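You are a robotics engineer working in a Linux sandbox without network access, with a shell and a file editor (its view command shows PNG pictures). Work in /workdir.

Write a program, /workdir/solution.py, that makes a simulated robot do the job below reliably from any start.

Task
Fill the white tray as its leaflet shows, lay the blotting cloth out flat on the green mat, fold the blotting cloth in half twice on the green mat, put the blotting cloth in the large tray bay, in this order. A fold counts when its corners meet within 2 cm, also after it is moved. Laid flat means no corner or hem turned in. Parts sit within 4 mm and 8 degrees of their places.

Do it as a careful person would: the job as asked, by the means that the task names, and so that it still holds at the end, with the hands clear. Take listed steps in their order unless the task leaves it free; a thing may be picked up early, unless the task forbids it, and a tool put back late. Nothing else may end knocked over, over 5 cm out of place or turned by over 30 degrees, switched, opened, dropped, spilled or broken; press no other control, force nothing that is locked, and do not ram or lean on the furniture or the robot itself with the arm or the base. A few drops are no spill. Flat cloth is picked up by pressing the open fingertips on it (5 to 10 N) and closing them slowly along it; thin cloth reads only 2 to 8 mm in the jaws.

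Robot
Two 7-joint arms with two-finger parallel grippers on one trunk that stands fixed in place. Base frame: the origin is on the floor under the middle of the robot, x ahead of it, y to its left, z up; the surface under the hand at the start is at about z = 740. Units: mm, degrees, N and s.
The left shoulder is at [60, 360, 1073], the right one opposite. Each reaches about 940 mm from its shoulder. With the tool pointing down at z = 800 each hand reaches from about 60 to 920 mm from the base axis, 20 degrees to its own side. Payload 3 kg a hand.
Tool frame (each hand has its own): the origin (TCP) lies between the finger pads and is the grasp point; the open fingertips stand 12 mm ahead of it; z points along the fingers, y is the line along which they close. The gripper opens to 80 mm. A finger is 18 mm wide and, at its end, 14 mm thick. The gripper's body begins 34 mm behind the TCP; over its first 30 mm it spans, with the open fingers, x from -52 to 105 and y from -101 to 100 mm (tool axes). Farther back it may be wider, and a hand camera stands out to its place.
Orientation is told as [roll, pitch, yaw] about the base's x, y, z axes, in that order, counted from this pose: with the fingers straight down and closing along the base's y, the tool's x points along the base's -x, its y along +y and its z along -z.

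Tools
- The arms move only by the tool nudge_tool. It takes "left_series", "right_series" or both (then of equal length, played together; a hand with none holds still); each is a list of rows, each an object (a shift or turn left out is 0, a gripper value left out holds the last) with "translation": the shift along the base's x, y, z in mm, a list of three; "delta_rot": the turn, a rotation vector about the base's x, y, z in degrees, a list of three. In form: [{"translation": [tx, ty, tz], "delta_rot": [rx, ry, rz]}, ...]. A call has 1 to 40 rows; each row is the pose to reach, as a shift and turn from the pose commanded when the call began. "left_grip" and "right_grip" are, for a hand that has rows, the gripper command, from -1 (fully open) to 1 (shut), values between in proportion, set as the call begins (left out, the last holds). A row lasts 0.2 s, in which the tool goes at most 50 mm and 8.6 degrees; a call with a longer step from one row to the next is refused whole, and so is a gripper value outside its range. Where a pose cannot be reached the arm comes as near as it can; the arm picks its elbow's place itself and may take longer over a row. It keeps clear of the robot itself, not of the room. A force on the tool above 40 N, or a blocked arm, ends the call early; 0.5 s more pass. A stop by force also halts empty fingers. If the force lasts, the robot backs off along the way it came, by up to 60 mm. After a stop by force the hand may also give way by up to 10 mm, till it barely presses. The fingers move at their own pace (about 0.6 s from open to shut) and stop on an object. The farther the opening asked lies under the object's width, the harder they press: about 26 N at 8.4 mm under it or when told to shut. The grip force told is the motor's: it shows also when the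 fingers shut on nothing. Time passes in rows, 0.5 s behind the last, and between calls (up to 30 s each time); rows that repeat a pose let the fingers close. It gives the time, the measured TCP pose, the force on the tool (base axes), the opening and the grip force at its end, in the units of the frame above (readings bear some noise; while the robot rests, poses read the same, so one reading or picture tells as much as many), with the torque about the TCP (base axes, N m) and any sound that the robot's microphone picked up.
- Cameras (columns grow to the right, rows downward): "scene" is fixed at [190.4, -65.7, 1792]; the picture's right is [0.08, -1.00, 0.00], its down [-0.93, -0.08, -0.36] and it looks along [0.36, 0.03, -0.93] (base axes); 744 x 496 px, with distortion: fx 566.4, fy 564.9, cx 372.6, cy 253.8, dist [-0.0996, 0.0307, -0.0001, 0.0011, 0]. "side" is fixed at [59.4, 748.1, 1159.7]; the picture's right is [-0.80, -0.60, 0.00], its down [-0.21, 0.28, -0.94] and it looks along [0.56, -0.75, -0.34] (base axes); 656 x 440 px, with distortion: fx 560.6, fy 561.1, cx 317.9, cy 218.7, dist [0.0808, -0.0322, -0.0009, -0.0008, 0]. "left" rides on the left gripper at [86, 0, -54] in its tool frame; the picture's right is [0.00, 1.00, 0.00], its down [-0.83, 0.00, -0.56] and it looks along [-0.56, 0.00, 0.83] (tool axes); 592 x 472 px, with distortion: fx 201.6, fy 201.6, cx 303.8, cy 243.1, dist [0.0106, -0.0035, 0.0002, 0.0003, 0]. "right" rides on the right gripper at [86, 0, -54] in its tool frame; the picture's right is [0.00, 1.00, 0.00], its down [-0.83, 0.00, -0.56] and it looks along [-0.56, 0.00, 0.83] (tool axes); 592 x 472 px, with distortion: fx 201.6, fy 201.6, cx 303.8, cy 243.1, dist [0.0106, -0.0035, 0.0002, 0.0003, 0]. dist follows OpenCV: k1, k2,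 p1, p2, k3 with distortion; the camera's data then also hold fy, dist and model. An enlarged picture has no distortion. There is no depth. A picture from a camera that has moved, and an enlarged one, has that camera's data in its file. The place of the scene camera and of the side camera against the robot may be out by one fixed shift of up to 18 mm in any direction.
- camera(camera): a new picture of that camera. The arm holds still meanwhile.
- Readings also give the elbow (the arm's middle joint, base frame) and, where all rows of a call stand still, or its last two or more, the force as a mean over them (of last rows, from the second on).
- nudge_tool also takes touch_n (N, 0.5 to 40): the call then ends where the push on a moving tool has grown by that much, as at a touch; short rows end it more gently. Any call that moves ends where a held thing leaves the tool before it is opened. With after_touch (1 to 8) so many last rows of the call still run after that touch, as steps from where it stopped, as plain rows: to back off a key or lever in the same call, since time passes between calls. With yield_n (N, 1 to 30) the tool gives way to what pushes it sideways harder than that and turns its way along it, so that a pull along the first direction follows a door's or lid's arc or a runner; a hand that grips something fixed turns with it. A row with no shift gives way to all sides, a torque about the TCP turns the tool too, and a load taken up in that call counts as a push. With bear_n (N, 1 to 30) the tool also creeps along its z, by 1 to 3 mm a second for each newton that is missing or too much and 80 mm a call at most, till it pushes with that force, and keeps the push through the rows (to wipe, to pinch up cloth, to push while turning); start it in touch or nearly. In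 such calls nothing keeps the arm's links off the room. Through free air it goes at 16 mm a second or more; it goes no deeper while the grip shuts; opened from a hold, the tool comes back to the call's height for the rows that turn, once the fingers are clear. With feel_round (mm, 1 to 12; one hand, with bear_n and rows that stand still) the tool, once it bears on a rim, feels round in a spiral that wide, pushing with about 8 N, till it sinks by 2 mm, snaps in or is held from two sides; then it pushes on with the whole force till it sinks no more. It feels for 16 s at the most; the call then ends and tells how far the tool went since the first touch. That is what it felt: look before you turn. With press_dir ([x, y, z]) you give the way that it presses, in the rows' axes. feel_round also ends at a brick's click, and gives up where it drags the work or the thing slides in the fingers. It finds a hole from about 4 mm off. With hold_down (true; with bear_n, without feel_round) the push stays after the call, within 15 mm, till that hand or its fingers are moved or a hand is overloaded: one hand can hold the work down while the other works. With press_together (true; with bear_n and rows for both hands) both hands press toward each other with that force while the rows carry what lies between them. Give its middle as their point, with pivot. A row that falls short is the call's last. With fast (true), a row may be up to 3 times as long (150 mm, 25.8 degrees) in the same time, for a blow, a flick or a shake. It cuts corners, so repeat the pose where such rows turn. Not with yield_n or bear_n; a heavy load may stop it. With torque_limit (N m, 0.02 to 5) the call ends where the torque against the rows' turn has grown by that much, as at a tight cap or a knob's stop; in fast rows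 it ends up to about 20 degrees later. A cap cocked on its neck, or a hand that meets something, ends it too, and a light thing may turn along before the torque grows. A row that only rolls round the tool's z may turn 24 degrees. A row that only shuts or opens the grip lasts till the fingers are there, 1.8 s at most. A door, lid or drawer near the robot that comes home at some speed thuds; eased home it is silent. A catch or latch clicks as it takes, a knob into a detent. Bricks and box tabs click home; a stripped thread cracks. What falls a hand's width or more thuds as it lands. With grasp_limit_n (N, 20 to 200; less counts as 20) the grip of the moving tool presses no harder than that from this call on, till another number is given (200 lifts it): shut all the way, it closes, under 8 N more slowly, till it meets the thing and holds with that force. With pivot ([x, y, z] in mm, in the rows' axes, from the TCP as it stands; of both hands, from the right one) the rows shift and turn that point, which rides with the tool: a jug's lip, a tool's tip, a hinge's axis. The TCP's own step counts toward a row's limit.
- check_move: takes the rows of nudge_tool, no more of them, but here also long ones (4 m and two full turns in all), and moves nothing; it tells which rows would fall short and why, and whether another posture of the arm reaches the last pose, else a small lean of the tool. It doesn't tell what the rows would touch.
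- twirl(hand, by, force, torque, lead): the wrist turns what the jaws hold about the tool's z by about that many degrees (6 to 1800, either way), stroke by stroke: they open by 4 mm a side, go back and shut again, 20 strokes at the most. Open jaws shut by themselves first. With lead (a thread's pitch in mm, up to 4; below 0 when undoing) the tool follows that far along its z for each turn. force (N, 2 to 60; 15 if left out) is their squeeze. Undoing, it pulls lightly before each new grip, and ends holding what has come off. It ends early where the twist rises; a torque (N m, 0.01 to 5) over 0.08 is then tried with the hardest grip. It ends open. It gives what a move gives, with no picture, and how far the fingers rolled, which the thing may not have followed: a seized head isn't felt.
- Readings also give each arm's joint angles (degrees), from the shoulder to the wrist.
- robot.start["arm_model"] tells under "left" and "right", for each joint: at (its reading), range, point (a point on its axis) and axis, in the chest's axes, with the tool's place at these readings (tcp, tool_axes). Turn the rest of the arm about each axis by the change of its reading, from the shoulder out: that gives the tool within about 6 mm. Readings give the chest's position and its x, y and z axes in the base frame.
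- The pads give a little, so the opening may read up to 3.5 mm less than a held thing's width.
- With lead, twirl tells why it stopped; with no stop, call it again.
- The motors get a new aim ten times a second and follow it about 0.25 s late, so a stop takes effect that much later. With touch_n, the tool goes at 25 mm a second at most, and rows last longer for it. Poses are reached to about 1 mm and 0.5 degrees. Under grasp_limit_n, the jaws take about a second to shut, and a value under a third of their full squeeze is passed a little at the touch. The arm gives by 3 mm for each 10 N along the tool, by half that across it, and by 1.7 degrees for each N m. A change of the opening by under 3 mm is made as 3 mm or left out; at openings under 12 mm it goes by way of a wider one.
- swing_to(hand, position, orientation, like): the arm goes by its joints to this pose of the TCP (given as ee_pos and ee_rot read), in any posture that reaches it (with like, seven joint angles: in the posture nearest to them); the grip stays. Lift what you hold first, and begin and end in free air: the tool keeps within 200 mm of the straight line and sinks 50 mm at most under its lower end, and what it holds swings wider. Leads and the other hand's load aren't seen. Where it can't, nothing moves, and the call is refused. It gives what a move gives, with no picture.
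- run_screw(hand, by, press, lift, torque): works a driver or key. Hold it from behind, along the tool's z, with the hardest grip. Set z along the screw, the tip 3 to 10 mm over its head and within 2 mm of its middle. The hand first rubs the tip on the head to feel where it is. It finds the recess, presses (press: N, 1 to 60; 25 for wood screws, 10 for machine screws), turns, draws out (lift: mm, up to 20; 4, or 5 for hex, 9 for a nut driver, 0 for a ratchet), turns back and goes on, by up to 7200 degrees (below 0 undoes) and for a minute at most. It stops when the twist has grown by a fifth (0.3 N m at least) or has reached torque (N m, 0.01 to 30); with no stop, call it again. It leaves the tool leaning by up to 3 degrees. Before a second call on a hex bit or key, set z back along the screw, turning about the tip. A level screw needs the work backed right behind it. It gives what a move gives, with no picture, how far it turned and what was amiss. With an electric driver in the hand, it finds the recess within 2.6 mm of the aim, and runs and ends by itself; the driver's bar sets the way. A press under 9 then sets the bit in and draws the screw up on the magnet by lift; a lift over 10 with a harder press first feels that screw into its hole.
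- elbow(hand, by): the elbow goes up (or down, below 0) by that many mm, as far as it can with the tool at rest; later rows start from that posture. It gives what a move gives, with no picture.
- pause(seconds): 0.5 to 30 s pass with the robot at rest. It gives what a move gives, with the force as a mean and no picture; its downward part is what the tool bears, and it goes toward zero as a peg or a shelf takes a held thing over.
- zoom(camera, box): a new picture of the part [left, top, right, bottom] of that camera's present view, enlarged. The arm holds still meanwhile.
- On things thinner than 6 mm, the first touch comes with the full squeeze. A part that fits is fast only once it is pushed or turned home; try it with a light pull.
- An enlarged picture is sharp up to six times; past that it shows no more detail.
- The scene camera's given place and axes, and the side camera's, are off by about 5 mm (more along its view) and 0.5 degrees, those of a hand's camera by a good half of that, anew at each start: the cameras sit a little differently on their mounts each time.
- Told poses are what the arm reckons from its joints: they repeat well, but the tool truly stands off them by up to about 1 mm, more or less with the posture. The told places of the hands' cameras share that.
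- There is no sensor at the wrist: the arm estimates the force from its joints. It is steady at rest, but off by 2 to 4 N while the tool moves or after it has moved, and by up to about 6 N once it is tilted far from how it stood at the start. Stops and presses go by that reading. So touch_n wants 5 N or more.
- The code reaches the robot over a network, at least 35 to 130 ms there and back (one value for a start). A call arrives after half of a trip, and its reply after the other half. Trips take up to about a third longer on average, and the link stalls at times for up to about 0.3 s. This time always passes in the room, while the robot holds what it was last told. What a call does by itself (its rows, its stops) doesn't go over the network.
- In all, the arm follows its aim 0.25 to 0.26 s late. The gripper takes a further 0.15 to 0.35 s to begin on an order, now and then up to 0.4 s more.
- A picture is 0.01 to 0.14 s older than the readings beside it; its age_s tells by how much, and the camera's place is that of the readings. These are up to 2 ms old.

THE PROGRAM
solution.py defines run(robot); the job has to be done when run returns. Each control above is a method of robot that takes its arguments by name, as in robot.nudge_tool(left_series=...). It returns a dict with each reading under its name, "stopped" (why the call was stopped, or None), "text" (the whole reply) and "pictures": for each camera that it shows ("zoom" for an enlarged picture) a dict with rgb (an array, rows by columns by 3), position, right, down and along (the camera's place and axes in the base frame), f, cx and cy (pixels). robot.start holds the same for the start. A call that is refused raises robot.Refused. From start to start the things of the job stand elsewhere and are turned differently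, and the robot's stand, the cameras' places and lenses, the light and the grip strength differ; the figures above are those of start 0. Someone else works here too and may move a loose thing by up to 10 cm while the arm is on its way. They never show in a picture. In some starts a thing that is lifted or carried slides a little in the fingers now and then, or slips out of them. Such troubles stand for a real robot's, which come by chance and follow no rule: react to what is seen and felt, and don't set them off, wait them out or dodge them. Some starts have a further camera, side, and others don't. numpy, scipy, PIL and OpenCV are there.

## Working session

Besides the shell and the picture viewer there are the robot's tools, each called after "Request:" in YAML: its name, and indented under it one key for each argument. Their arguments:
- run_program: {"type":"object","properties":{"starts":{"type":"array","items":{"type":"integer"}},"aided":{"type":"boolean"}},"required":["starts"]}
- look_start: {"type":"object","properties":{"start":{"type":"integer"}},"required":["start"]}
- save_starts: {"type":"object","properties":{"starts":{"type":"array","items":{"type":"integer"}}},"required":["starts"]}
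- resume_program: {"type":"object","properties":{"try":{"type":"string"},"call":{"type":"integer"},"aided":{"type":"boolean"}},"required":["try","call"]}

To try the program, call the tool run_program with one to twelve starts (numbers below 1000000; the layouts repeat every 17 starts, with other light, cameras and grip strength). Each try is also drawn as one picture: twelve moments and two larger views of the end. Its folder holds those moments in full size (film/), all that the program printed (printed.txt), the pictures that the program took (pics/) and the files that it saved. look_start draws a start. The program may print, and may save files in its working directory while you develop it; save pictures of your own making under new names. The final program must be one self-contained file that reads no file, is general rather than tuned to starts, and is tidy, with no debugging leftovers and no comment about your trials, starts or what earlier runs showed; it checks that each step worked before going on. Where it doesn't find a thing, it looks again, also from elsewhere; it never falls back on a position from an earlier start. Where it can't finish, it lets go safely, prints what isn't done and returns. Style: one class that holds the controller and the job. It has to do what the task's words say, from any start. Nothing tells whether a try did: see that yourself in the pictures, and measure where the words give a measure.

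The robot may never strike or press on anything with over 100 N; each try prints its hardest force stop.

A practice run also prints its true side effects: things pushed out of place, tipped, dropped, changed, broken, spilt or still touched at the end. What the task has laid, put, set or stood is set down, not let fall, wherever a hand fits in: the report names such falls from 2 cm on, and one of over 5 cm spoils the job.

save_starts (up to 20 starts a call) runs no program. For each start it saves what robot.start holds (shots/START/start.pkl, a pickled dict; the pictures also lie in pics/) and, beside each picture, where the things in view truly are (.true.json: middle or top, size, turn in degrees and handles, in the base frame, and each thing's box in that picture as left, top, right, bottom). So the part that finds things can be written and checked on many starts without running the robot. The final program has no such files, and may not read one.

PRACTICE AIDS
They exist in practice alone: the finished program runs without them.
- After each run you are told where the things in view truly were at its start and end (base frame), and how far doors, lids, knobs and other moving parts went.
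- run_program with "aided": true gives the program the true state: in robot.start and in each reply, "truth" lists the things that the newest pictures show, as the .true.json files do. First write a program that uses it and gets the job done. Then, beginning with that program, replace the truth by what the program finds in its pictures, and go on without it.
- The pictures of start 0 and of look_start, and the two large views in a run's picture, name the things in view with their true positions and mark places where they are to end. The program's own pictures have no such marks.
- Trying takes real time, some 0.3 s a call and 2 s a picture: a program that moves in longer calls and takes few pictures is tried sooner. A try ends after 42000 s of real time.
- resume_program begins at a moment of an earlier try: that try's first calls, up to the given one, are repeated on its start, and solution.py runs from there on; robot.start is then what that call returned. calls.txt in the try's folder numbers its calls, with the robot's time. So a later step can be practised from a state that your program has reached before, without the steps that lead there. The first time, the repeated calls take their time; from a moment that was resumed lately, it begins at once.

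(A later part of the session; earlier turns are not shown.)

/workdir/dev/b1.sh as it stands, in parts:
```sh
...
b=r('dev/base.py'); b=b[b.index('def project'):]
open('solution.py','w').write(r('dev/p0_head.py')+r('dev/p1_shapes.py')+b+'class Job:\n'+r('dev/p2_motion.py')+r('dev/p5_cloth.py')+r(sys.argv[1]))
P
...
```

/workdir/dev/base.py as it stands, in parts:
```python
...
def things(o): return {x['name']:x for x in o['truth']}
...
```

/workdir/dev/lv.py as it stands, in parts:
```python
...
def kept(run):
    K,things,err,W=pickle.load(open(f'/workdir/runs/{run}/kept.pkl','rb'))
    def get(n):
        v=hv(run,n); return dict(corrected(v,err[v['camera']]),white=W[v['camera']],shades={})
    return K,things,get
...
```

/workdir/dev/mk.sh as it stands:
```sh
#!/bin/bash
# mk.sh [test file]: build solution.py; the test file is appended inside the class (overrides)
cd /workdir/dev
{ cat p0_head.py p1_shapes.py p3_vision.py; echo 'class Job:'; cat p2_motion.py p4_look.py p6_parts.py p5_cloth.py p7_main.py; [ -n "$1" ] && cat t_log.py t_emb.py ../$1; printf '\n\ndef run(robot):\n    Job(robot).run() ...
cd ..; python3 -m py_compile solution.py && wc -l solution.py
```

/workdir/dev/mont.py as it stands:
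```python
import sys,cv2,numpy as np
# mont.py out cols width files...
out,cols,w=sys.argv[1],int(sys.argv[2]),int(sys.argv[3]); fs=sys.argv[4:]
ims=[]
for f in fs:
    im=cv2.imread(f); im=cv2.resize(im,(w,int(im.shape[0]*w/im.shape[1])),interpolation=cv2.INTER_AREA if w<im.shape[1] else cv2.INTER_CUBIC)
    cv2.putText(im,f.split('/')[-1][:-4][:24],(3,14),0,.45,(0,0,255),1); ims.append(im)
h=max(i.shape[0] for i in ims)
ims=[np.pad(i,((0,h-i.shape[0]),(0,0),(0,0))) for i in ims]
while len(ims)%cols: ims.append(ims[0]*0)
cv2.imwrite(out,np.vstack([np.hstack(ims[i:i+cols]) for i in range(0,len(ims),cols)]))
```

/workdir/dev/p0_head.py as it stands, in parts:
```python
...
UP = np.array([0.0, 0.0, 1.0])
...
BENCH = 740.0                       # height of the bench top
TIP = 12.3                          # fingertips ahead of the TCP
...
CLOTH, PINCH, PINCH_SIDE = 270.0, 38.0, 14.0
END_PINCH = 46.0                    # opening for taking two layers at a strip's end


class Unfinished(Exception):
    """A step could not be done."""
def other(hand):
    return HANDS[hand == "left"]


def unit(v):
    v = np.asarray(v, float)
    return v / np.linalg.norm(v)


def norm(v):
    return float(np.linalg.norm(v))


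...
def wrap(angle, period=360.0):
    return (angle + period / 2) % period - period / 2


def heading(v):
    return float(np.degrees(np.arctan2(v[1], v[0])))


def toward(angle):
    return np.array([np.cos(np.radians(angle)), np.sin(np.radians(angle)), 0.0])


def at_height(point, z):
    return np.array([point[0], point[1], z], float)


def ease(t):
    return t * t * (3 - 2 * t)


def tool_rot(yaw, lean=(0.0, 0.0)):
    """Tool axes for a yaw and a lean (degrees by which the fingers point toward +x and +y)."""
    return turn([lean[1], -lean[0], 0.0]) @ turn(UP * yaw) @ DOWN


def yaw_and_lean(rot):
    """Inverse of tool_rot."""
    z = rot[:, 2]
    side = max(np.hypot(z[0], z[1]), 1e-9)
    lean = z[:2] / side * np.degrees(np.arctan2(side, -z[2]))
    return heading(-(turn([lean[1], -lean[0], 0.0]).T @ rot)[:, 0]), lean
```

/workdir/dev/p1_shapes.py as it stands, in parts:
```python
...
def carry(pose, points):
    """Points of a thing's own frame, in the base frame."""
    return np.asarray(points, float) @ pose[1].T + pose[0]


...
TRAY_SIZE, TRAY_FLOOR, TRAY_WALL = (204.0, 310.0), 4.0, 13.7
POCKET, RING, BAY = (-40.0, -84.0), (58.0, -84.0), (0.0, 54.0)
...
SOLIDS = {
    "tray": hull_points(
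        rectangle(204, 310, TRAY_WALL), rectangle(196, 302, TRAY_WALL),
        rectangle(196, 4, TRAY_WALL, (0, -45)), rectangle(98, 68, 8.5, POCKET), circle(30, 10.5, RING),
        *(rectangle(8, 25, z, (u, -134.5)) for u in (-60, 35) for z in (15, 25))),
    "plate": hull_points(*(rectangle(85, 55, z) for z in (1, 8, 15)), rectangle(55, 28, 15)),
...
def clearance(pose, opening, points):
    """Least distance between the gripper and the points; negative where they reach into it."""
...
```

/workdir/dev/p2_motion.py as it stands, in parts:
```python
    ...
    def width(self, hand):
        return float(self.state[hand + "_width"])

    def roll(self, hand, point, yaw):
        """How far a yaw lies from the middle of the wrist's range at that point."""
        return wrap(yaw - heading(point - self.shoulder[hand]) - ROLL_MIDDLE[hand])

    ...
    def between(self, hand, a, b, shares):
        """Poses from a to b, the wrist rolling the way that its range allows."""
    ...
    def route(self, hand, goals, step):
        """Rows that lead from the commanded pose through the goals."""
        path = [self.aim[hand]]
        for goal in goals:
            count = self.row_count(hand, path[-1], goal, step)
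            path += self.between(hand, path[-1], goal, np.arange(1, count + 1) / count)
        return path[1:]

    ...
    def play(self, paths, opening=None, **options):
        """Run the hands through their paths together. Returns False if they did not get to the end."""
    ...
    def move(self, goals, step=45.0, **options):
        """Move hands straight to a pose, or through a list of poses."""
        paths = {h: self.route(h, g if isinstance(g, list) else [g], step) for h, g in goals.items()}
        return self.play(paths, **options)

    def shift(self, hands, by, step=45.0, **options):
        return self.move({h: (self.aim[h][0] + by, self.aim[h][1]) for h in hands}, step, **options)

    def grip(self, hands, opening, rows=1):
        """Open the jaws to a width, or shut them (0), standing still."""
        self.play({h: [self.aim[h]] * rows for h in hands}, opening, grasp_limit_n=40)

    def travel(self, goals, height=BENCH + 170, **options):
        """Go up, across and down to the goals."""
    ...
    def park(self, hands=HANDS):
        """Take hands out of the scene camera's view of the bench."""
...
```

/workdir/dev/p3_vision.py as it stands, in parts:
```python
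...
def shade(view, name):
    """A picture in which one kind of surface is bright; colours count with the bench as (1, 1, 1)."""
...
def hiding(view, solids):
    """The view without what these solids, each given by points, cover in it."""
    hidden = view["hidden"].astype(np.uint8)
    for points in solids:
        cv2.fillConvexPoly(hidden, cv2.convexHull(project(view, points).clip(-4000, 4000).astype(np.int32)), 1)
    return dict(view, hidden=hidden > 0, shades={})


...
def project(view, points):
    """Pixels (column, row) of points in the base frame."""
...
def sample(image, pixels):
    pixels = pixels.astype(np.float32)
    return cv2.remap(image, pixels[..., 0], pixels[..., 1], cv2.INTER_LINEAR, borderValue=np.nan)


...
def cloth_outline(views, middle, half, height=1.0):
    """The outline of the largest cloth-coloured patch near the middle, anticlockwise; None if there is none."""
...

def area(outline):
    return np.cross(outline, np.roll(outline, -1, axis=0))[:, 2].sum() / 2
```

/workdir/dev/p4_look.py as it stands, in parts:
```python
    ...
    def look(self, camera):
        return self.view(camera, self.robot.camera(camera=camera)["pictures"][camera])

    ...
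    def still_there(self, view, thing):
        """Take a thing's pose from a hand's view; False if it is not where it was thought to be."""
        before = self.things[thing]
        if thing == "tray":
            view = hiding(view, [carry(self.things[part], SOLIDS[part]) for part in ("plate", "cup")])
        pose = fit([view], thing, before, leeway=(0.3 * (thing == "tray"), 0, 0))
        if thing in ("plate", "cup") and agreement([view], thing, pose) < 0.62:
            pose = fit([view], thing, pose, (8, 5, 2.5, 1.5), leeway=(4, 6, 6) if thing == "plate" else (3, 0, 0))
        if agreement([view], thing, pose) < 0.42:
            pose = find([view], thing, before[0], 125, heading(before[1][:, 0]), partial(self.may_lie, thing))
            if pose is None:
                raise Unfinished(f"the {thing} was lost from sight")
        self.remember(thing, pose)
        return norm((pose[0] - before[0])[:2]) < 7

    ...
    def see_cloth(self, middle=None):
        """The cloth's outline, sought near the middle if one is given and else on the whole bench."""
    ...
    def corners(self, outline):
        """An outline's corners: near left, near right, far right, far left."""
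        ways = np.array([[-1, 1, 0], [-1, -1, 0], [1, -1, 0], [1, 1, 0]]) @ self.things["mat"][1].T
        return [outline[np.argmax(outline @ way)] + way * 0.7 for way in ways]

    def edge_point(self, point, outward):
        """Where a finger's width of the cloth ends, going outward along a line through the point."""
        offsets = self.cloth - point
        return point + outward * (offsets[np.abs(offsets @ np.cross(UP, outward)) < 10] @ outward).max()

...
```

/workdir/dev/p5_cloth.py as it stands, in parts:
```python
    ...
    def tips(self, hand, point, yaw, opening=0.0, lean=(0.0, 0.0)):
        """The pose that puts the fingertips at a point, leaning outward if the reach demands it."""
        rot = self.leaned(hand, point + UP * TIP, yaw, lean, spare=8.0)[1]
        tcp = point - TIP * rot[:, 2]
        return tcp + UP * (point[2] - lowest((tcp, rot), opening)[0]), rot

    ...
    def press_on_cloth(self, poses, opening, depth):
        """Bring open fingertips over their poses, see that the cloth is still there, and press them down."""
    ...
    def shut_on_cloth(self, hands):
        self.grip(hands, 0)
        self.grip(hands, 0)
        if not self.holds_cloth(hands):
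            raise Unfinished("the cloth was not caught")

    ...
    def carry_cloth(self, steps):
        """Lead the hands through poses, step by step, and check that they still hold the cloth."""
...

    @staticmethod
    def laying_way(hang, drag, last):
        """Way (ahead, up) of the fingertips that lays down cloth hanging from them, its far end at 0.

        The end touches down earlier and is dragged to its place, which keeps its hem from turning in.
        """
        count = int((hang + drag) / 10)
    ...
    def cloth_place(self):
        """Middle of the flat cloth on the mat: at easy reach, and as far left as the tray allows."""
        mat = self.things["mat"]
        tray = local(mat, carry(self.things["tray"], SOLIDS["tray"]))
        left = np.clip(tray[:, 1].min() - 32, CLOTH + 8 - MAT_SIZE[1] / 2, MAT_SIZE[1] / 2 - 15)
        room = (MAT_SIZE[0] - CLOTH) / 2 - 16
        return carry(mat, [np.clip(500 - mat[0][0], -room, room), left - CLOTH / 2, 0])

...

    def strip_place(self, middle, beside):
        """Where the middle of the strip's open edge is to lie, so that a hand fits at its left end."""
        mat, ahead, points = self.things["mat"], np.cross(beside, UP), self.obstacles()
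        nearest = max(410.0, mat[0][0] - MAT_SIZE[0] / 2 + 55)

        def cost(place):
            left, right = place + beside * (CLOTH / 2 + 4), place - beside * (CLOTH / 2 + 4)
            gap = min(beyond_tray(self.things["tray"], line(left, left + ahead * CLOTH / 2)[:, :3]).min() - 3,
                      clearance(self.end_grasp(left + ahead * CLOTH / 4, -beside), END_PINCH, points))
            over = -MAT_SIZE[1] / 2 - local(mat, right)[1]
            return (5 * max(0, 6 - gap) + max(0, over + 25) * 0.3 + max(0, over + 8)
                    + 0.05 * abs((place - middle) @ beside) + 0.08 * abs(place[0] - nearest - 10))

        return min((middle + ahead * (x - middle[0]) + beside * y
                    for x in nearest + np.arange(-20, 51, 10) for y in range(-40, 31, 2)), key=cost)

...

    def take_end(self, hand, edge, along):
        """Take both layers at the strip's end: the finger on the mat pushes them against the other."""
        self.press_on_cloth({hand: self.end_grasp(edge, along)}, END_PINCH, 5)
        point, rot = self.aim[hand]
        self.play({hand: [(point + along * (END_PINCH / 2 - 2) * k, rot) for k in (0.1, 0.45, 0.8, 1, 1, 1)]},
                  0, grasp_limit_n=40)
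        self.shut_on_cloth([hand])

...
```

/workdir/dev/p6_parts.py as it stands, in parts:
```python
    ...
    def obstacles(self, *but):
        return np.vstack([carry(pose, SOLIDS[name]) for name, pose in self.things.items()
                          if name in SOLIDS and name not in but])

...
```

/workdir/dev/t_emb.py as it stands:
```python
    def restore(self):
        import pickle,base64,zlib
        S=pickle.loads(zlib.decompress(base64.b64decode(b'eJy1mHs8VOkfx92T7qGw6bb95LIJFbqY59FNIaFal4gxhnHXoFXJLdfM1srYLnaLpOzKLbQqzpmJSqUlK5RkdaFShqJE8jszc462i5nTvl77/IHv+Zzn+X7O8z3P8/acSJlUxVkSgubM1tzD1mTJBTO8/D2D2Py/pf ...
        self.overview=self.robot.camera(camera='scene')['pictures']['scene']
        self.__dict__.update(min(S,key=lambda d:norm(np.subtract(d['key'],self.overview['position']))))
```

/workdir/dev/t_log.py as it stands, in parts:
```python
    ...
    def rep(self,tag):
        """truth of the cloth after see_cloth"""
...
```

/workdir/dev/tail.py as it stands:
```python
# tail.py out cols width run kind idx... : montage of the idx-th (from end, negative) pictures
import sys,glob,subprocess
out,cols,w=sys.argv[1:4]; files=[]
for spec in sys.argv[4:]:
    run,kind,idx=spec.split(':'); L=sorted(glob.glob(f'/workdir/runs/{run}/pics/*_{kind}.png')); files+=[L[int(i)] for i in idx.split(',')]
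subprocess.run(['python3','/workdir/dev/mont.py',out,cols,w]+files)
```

Request:
resume_program:
  try: "044_start11"
  call: 100
  aided: true

```text
start 11: the program ran to its end; ended at 268 s after 38 calls; force stops 0; side effects: none; picture: runs/046_start11/film.png
truly, at the start (base frame, mm): build-up tray middle [600.0, 23.0, 752.0], turned -5.0 degrees; welled mixing plate middle [748.0, 247.0, 747.0], turned -93.0 degrees; rinsing cup middle [821.0, 361.0, 765.0], turned -118.0 degrees; build-up brush middle [785.0, 105.0, 744.0], turned 120.0 degrees; blotting cloth middle [572.0, 296.0, 742.0], its own corners [[426.0, 334.0, 741.0], [448.0, 206.0, 741.0], [705.0, 199.0, 741.0], [656.0, 227.0, 752.0]], 59% lying open; green mat top [605.0, -255.0, 740.0], turned -90.0 degrees; large tray bay top [605.0, 77.0, 744.0], turned -5.0 degrees; wooden brush rest middle [782.0, 29.0, 752.0], turned -73.0 degrees; premolar section middle [850.0, -102.0, 762.0], turned -90.0 degrees; premolar die middle [850.0, -144.0, 760.0], turned -90.0 degrees; incisor section middle [851.0, -186.0, 763.0], turned -90.0 degrees; molar die middle [850.0, -228.0, 760.0], turned -90.0 degrees; double molar section middle [895.0, -102.0, 762.0], turned -90.0 degrees; canine die middle [895.0, -144.0, 760.0], turned -90.0 degrees; single molar section middle [895.0, -186.0, 762.0], turned -90.0 degrees; die rack middle [895.0, -165.0, 753.0], turned -90.0 degrees
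truly, at the end (base frame, mm): build-up tray middle [598.0, 24.0, 752.0], turned -1.0 degrees; welled mixing plate middle [748.0, 247.0, 747.0], turned -93.0 degrees; rinsing cup middle [821.0, 361.0, 765.0], turned -118.0 degrees; build-up brush middle [785.0, 105.0, 744.0], turned 120.0 degrees; blotting cloth middle [542.0, -364.0, 743.0], its own corners [[478.0, -425.0, 742.0], [477.0, -429.0, 741.0], [482.0, -428.0, 745.0], [475.0, -429.0, 742.0]], 26% lying open; green mat top [605.0, -255.0, 740.0], turned -90.0 degrees; large tray bay top [598.0, 78.0, 744.0], turned -1.0 degrees
F [-6.3, -3.4, 15.6, 0.03, 0.05, 0.1] lever -2 [ 0.1 -1.2]
w 3.5
[[1, 14, 2], [0, 9, 1], [8, 11, 9], [-1, 10, 2]]
packet 9 [[0,2,2],[-2,-2,1],[4,0,7],[-2,-2,2]] [141,133,137,139] 757.0
packet 8 [[0,3,2],[-1,-1,1],[4,0,5],[-3,-1,2]] [141,133,138,139] 757.0
```

```bash
cd /workdir
python3 dev/tail.py /tmp/m.png 5 330 045_start0:right:-5,-4,-3,-2,-1 046_start11:right:-5,-4,-3,-2,-1 045_start0:zoom:-3,-2 046_start11:zoom:-3,-2
```

```text
(no output)
```

View /tmp/m.png

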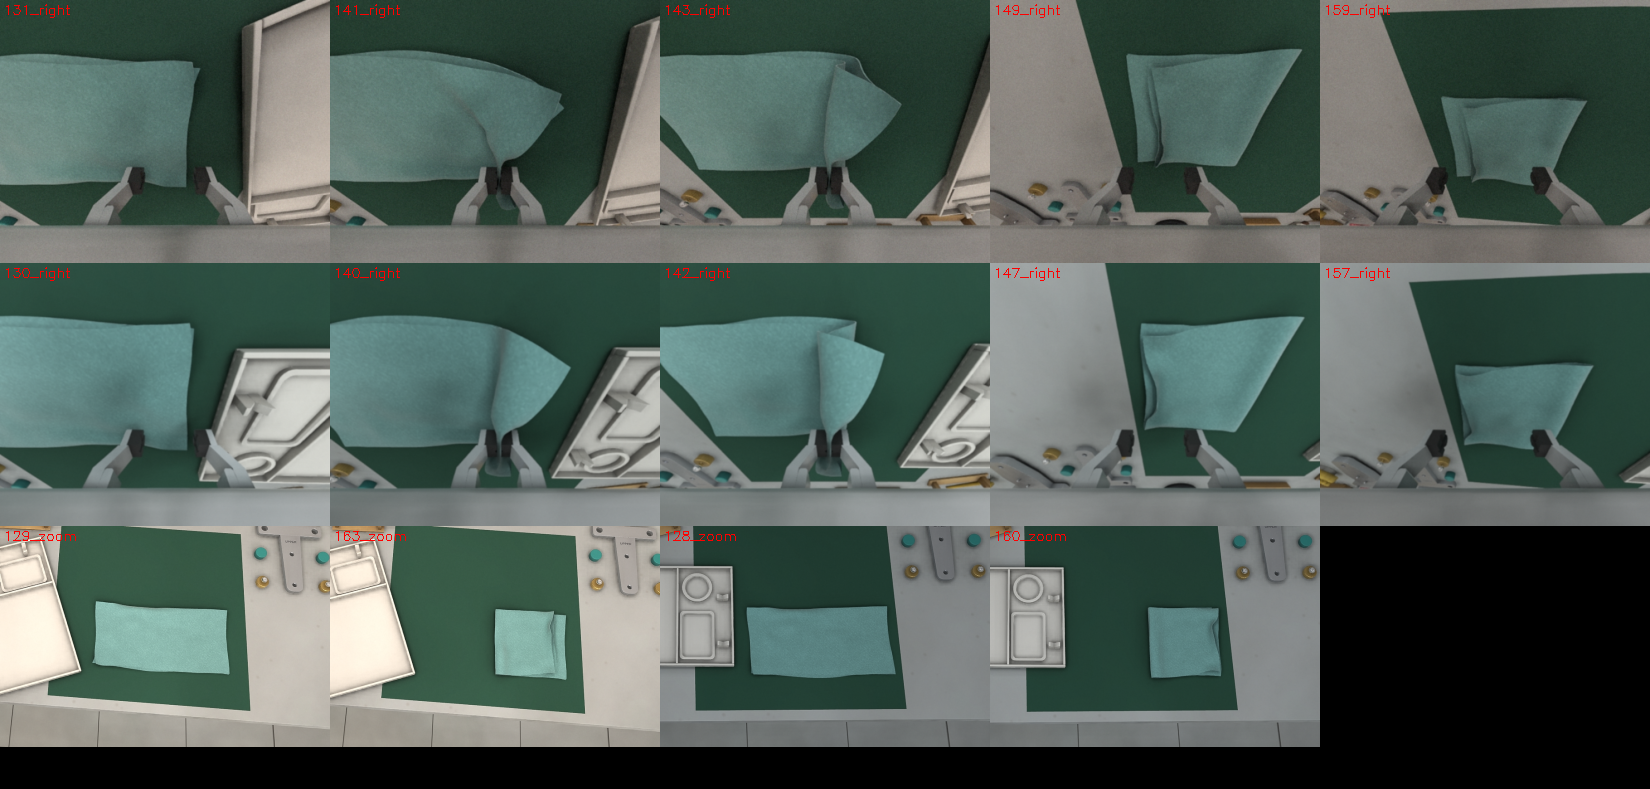

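```bash
cd /workdir
python3 - <<'E'
s=open('dev/p5_cloth.py').read()

a=s.index('    @staticmethod\n    def end_grasp'); b=s.index('    def strip_place')
s=s[:a]+'''    @staticmethod
    def end_grasp(edge, along, tilt=1.2):
        """The pose that takes both layers at a strip's end: one finger on them, one on the mat beyond."""
        return edge + along * (END_PINCH / 2 - 4) + UP * TIP, tool_rot(heading(along) + 90, along[:2] * tilt)

'''+s[b:]
s=s.replace("self.end_grasp(left + ahead * CLOTH / 4, -beside)","self.end_grasp(left + ahead * CLOTH / 2 * END_SHARE, -beside)")

a=s.index('    def take_end'); 
s=s[:a]+'''    def load(self, hand):
        """Force and torque on a hand at rest."""
        self.play({hand: [self.aim[hand]] * 3})
        return np.r_[self.state[hand + "_wrist_force"], self.state[hand + "_ft_torque"]]

    def take_end(self, hand, edge, along):
        """Take both layers at the strip's end: the finger on the mat pushes them against the other."""
        tilt = 1.2
        self.press_on_cloth({hand: self.end_grasp(edge, along)}, END_PINCH, -12)
        for _ in range(4):
            point, rot = self.end_grasp(edge, along, tilt)
            self.move({hand: [(point + UP * 12, rot), (point + UP * 5, rot)]}, 6)
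            free = self.load(hand)
            self.move({hand: (point - UP * 5, rot)}, 5)
            load = self.load(hand) - free
            lever = 1000 * np.cross(along, UP) @ load[3:] / max(load[2], 8.0)
            print('lever', round(lever), round(load[2]))
            if -16 < lever < 7:
                break
            tilt = np.clip(tilt + 0.025 * (lever + 4), 0.5, 2.4)
        self.play({hand: [(point - UP * 5 + along * (END_PINCH / 2 - 2) * k, rot) for k in (0.1, 0.45, 0.8, 1, 1, 1)]},
                  0, grasp_limit_n=40)
        self.shut_on_cloth([hand])

    def unroll(self, hand, pin, along):
        """Hold the folded cloth down with one finger while the other smooths its hem out."""
        rot = tool_rot(heading(along) + 90, along[:2] * 4)
        outward, point = rot[:, 1] * np.sign(rot[:, 1] @ along), pin - TIP * rot[:, 2]
        self.move({hand: (point + UP * 50, rot)}, 20, opening=0)
        self.move({hand: [(point + UP * 16, rot), (point, rot)]}, 8)
        for opening in range(16, 81, 16):
            self.move({hand: (point + outward * opening / 2, rot)}, 4, opening=opening)
        self.shift([hand], UP * 50, 12)

    def fold_over(self):
        """Second fold: the right hand lays the strip's left end on its right end, the left hand watching."""
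        near_left, near_right, far_right, far_left = self.corners(self.cloth)
        along = unit(near_right + far_right - near_left - far_left)

        def ends(share):
            return (self.edge_point(near_left + (far_left - near_left) * share, -along),
                    self.edge_point(near_right + (far_right - near_right) * share, along))

        def lead(*way):
            goals = [self.tips("right", left + unit(right - left) * s + UP * z, heading(along) + 90) for s, z in way]
            self.carry_cloth([{"right": pose} for pose in self.route("right", goals, 10)])

        (left, right), (first, last) = ends(END_SHARE), ends(0.2)
        start, stop = END_PINCH - 6, norm(right - left) - END_PINCH - 4
        self.take_end("right", left, along)
        print('w', self.width("right"))
        lead((start + 3, 14), (start + 18, 28), (start + 36, 41), (start + 58, 45), (stop - 45, 45))
        slid = cloth_end(self.look("right"), last + UP * 2, along, 30)
        stop += slid
        lead((stop - 22, 36), (stop - 8, 18), (stop, 8))
        crease = (first + last) / 2 + along * slid
        self.travel({"left": self.tips("left", crease + [40, 110, 150], 0)}, opening=80)
        for _ in range(2):
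            short = 2 * cloth_end(self.look("left"), crease + UP * 4, -along, 60) + 3
            print('slid', slid, 'short', short)
            if abs(short) < 3 or short > 50:
                break
            stop += max(short, -12)
            lead((stop, 8))
        self.park(["left"])
        self.shift(["right"], -UP * 6, 3)
        for opening in (16, 32, 48):
            self.shift(["right"], along * 8, 4, opening=opening)
        self.shift(["right"], UP * 50, 12)
        for share in (0.68, 0.28):
            self.unroll("right", ends(share)[1] + along * (slid - 92) + UP * 0.5, along)

    # ---------------------------------------------------------------- putting the cloth away

    def way_into_bay(self, hand, yaw):
        """The heading at which to lay the packet in the bay, where it first touches, and where the hand ends."""
        tray, options = self.things["tray"], []
        bay, parts = carry(tray, [*BAY, TRAY_FLOOR]), self.obstacles("tray")
        for angle in heading(tray[1][:, 0]) + np.array([45, 135, 225, 315]):
            touch, end = bay + toward(angle) * 100, bay - toward(angle) * (95 - CORNER_DEPTH)
            pose = self.tips(hand, end + UP * 6, angle)
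            options.append((abs(wrap(angle - yaw)) + 10 * max(0, abs(self.roll(hand, end, angle)) - 130)
                            + 30 * norm(yaw_and_lean(pose[1])[1])
                            + 50 * max(0, 8 - clearance(pose, 64, parts)), angle, touch, end))
        return min(options, key=lambda option: option[0])[1:]

    def put_away(self):
        """Take the packet by its open corner, where all four layers end, and lay it in the bay."""
        hand, hang = "right", 170.0
        _, corner, _, opposite = self.corners(self.cloth)
        inward = unit(opposite - corner)
        yaw, spot = heading(inward), corner + inward * CORNER_DEPTH
        self.press_on_cloth({hand: (spot + UP * TIP, tool_rot(yaw))}, 80, 1)
        self.shut_on_cloth([hand])
        self.carry_cloth([{hand: self.tips(hand, spot + inward * 80 * k * k + UP * (4 + (hang + 75) * k), yaw)}
                          for k in ease(np.arange(1, 17) / 16)])
        for _ in range(3):
            angle, touch, end = self.way_into_bay(hand, yaw)
            over = self.tips(hand, at_height(touch, BENCH + hang + 79), angle)
            self.carry_cloth([{hand: pose} for pose in self.between(hand, self.aim[hand], over, ease(np.arange(1, 21) / 20))])
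            if self.still_there(self.look(hand), "tray"):
                break
        way = [touch + UP * (hang + z) for z in (65, 45, 28, 20)]
        way += [touch + (end - touch) * k + UP * (6 + (hang + 14) * (1 - k) ** 1.25) for k in np.arange(1, 21) / 20]
        self.carry_cloth([{hand: self.tips(hand, point, angle)} for point in way])
        self.grip([hand], 64, 4)
        self.shift([hand], UP * 45, 15)
        self.grip([hand], 0)
        self.move({hand: [self.tips(hand, end + toward(angle) * s + UP * z, angle)
                          for s, z in ((50, 40), (50, 7), (-22, 6), (-22, 50))]}, 8)
'''
open('dev/p5_cloth.py','w').write(s)

s=open('dev/p0_head.py').read()
s=s.replace('''END_PINCH = 46.0                    # opening for taking two layers at a strip's end
''','''END_PINCH = 46.0                    # opening for taking two layers at a strip's end
END_SHARE = 0.62                    # where that is done, from the strip's open edge to its crease
CORNER_DEPTH = 24.0                 # how far from its open corner the folded cloth is taken
''')
open('dev/p0_head.py','w').write(s)

s=open('dev/p3_vision.py').read()
s=s.replace('''def area(outline):''','''def cloth_end(view, point, outward, reach):
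    """How far beyond a point the cloth ends along a line, within reach of it; 0 if no end shows."""
    steps = np.arange(-reach, reach, 0.5)
    spots = point + steps[:, None, None] * outward + np.arange(-10, 11, 2)[:, None] * np.cross(UP, outward)
    profile = np.nan_to_num(sample(shade(view, "teal"), project(view, spots))).mean(axis=1)
    return float(steps[profile > 0.08 + 0.45 * profile.max()].max()) if profile.max() > 0.3 else 0.0


def area(outline):''')
open('dev/p3_vision.py','w').write(s)

s=open('dev/p4_look.py').read()
s=s.replace('''            view = hiding(view, [carry(self.things[part], SOLIDS[part]) for part in ("plate", "cup")])
''','''            cloth = cv2.dilate((shade(view, "teal") > 0.35).astype(np.uint8), np.ones((3, 3), np.uint8))
            view = hiding(view, [carry(self.things[part], SOLIDS[part]) for part in ("plate", "cup")])
            view["hidden"] |= cloth > 0
''')
open('dev/p4_look.py','w').write(s)
E
cat > dev/t_r2.py <<'E'
    def run(self):
        import traceback
        try:
            self.restore(); self.see_cloth(self.cloth_place())
            self.fold_over(); self.see_cloth(self.cloth_place()); self.rep('packet')
            self.put_away(); self.see_cloth(carry(self.things['tray'],[*BAY,0])); self.rep('bay')
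        except Exception as e:
            print(traceback.format_exc()[-400:] if not isinstance(e,Unfinished) else e)
E
bash dev/mk.sh dev/t_r2.py
```

```text
1393 solution.py
```

Request:
resume_program:
  try: "044_start0"
  call: 100
  aided: true

```text
start 0: the program ran to its end; ended at 323 s after 65 calls; force stops 1, the hardest at 41 N; side effects: none; picture: runs/047_start0/film.png
truly, at the start (base frame, mm): build-up tray middle [523.0, 42.0, 752.0], turned 110.0 degrees; welled mixing plate middle [729.0, 245.0, 747.0], turned 1.0 degrees; rinsing cup middle [709.0, 353.0, 765.0], turned -118.0 degrees; build-up brush middle [740.0, 14.0, 763.0], turned -89.0 degrees; blotting cloth middle [522.0, 296.0, 742.0], its own corners [[376.0, 333.0, 741.0], [398.0, 206.0, 741.0], [655.0, 198.0, 741.0], [606.0, 227.0, 752.0]], 59% lying open; green mat top [555.0, -255.0, 740.0], turned -90.0 degrees; large tray bay top [472.0, 24.0, 744.0], turned 110.0 degrees; premolar section middle [800.0, -103.0, 762.0], turned -90.0 degrees; premolar die middle [800.0, -144.0, 760.0], turned -90.0 degrees; wooden brush rest middle [739.0, 27.0, 752.0], turned -89.0 degrees; incisor section middle [801.0, -186.0, 763.0], turned -90.0 degrees; molar die middle [800.0, -228.0, 760.0], turned -90.0 degrees; double molar section middle [845.0, -102.0, 762.0], turned -90.0 degrees; canine die middle [845.0, -144.0, 760.0], turned -90.0 degrees; single molar section middle [845.0, -186.0, 762.0], turned -90.0 degrees
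truly, at the end (base frame, mm): build-up tray middle [522.0, 30.0, 752.0], turned 110.0 degrees; welled mixing plate middle [729.0, 245.0, 747.0], turned 1.0 degrees; rinsing cup middle [709.0, 353.0, 765.0], turned -118.0 degrees; build-up brush middle [740.0, 14.0, 763.0], turned -89.0 degrees; blotting cloth middle [457.0, 5.0, 757.0], its own corners [[414.0, -113.0, 745.0], [397.0, -66.0, 745.0], [453.0, 26.0, 747.0], [390.0, 116.0, 742.0]], 34% lying open; green mat top [555.0, -255.0, 740.0], turned -90.0 degrees; large tray bay top [471.0, 12.0, 744.0], turned 110.0 degrees
lever 8 16
lever -3 16
w 3.8
slid 6.5 short 2.0
packet 32 [[-4,-14,2],[-6,-12,1],[6,16,7],[4,10,3]] [136,148,138,155] 755.0
bay 230 [[0,-104,5],[-16,-57,5],[40,35,7],[-24,125,2]] [133,226,110,165] 793.0
```

```bash
cd /workdir; grep -i -n -e stop runs/047_start0/calls.txt | head -5; python3 dev/tail.py /tmp/m.png 4 400 047_start0:right:-3 047_start0:left:-1 047_start0:zoom:-2 047_start0:right:-2,-1 047_start0:zoom:-1; python3 dev/mont.py /tmp/m2.png 4 400 runs/047_start0/film/0[89]*.png runs/047_start0/film/1*.png;  python3 -c "
import cv2,numpy as np
a,b=cv2.imread('/tmp/m.png'),cv2.imread('/tmp/m2.png'); cv2.imwrite('/tmp/m.png',np.vstack([a[:640],b[:270]]))"
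```

```text
(no output)
```

View /tmp/m.png

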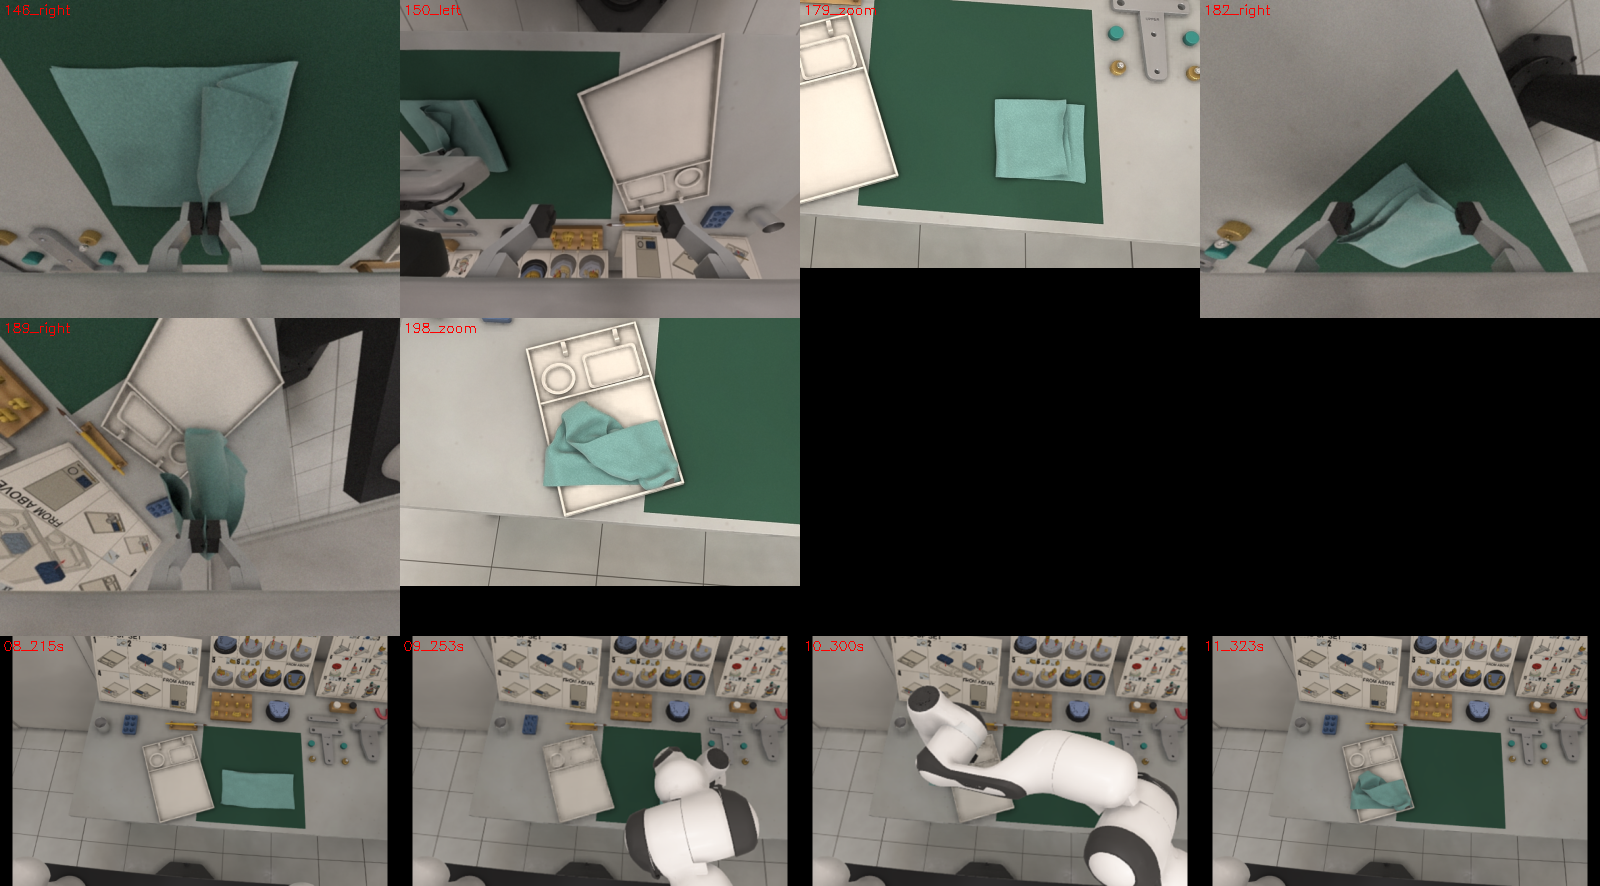

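```bash
cd /workdir && python3 - <<'E'
exec(open('/workdir/dev/lv.py').read())
np.set_printoptions(suppress=True,precision=2,linewidth=200)
K,things,get=kept('047_start0')
Z=sorted(int(f.split('/')[-1][:3]) for f in glob.glob('runs/047_start0/pics/*_zoom.png')); 
o=cloth_outline([get(Z[-3])],np.array([500,-280,BENCH]),260); C=corners(o); print(C[:,:2]); print(corners(K[0][1])[:,:2])
along=unit(C[1]+C[2]-C[0]-C[3]); first=C[0]+(C[3]-C[0])*.2
tops=[]
for n in (146,150,Z[-2]):
    v=get(n)
    for z in (0,4):
        steps=np.arange(90,300,2.); spots=first+UP*z+steps[:,None,None]*along+np.arange(-10,11,2)[:,None]*np.cross(UP,along)
        p=np.nan_to_num(sample(shade(v,'teal'),project(v,spots))).mean(1); i=np.where(p>.08+.45*p.max())[0]; j=np.where(p>.2)[0]
        print(n,z,steps[i[0]],steps[i[-1]],steps[j[0]],p[max(0,i[0]-7):i[0]+4],v['place'].round())
    mid=first+along*200+[40,0,0]; g=mid+np.stack(np.meshgrid(np.arange(110,-110,-.5),np.arange(130,-130,-.5),0,indexing='ij'),-1)[:,:,0]
    tops.append(cv2.remap(v['rgb'],*np.moveaxis(project(v,g).astype('f4'),-1,0),cv2.INTER_LINEAR)[:,:,::-1])
cv2.imwrite('/tmp/m.png',(np.hstack(tops)*1.3).clip(0,255))
E
```

```text
[[ 432.8 -140.7]
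 [ 430.  -415.8]
 [ 567.2 -417.2]
 [ 564.4 -140.7]]
[[ 424.67 -280.43]
 [ 425.37 -428.13]
 [ 563.27 -433.03]
 [ 561.87 -279.03]]
146 0 114.0 284.0 114.0 [0.01 0.   0.   0.   0.   0.   0.07 0.67 0.77 0.7  0.63] [ 427. -317.  854.]
146 4 116.0 280.0 116.0 [0.   0.   0.   0.   0.   0.   0.04 0.65 0.77 0.7  0.62] [ 427. -317.  854.]
150 0 156.0 286.0 150.0 [0.   0.   0.03 0.19 0.34 0.39 0.41 0.43 0.46 0.48 0.5 ] [382. -76. 987.]
150 4 152.0 282.0 146.0 [0.   0.   0.01 0.14 0.32 0.38 0.41 0.42 0.44 0.47 0.49] [382. -76. 987.]
179 0 142.0 288.0 142.0 [0.13 0.12 0.1  0.08 0.03 0.   0.12 0.74 0.92 0.95 0.95] [ 191.  -81. 1776.]
179 4 142.0 286.0 140.0 [0.12 0.11 0.09 0.07 0.02 0.   0.41 0.84 0.94 0.95 0.95] [ 191.  -81. 1776.][ WARN:0@0.444] global loadsave.cpp:1063 imwrite_ Unsupported depth image for selected encoder is fallbacked to CV_8U.
```

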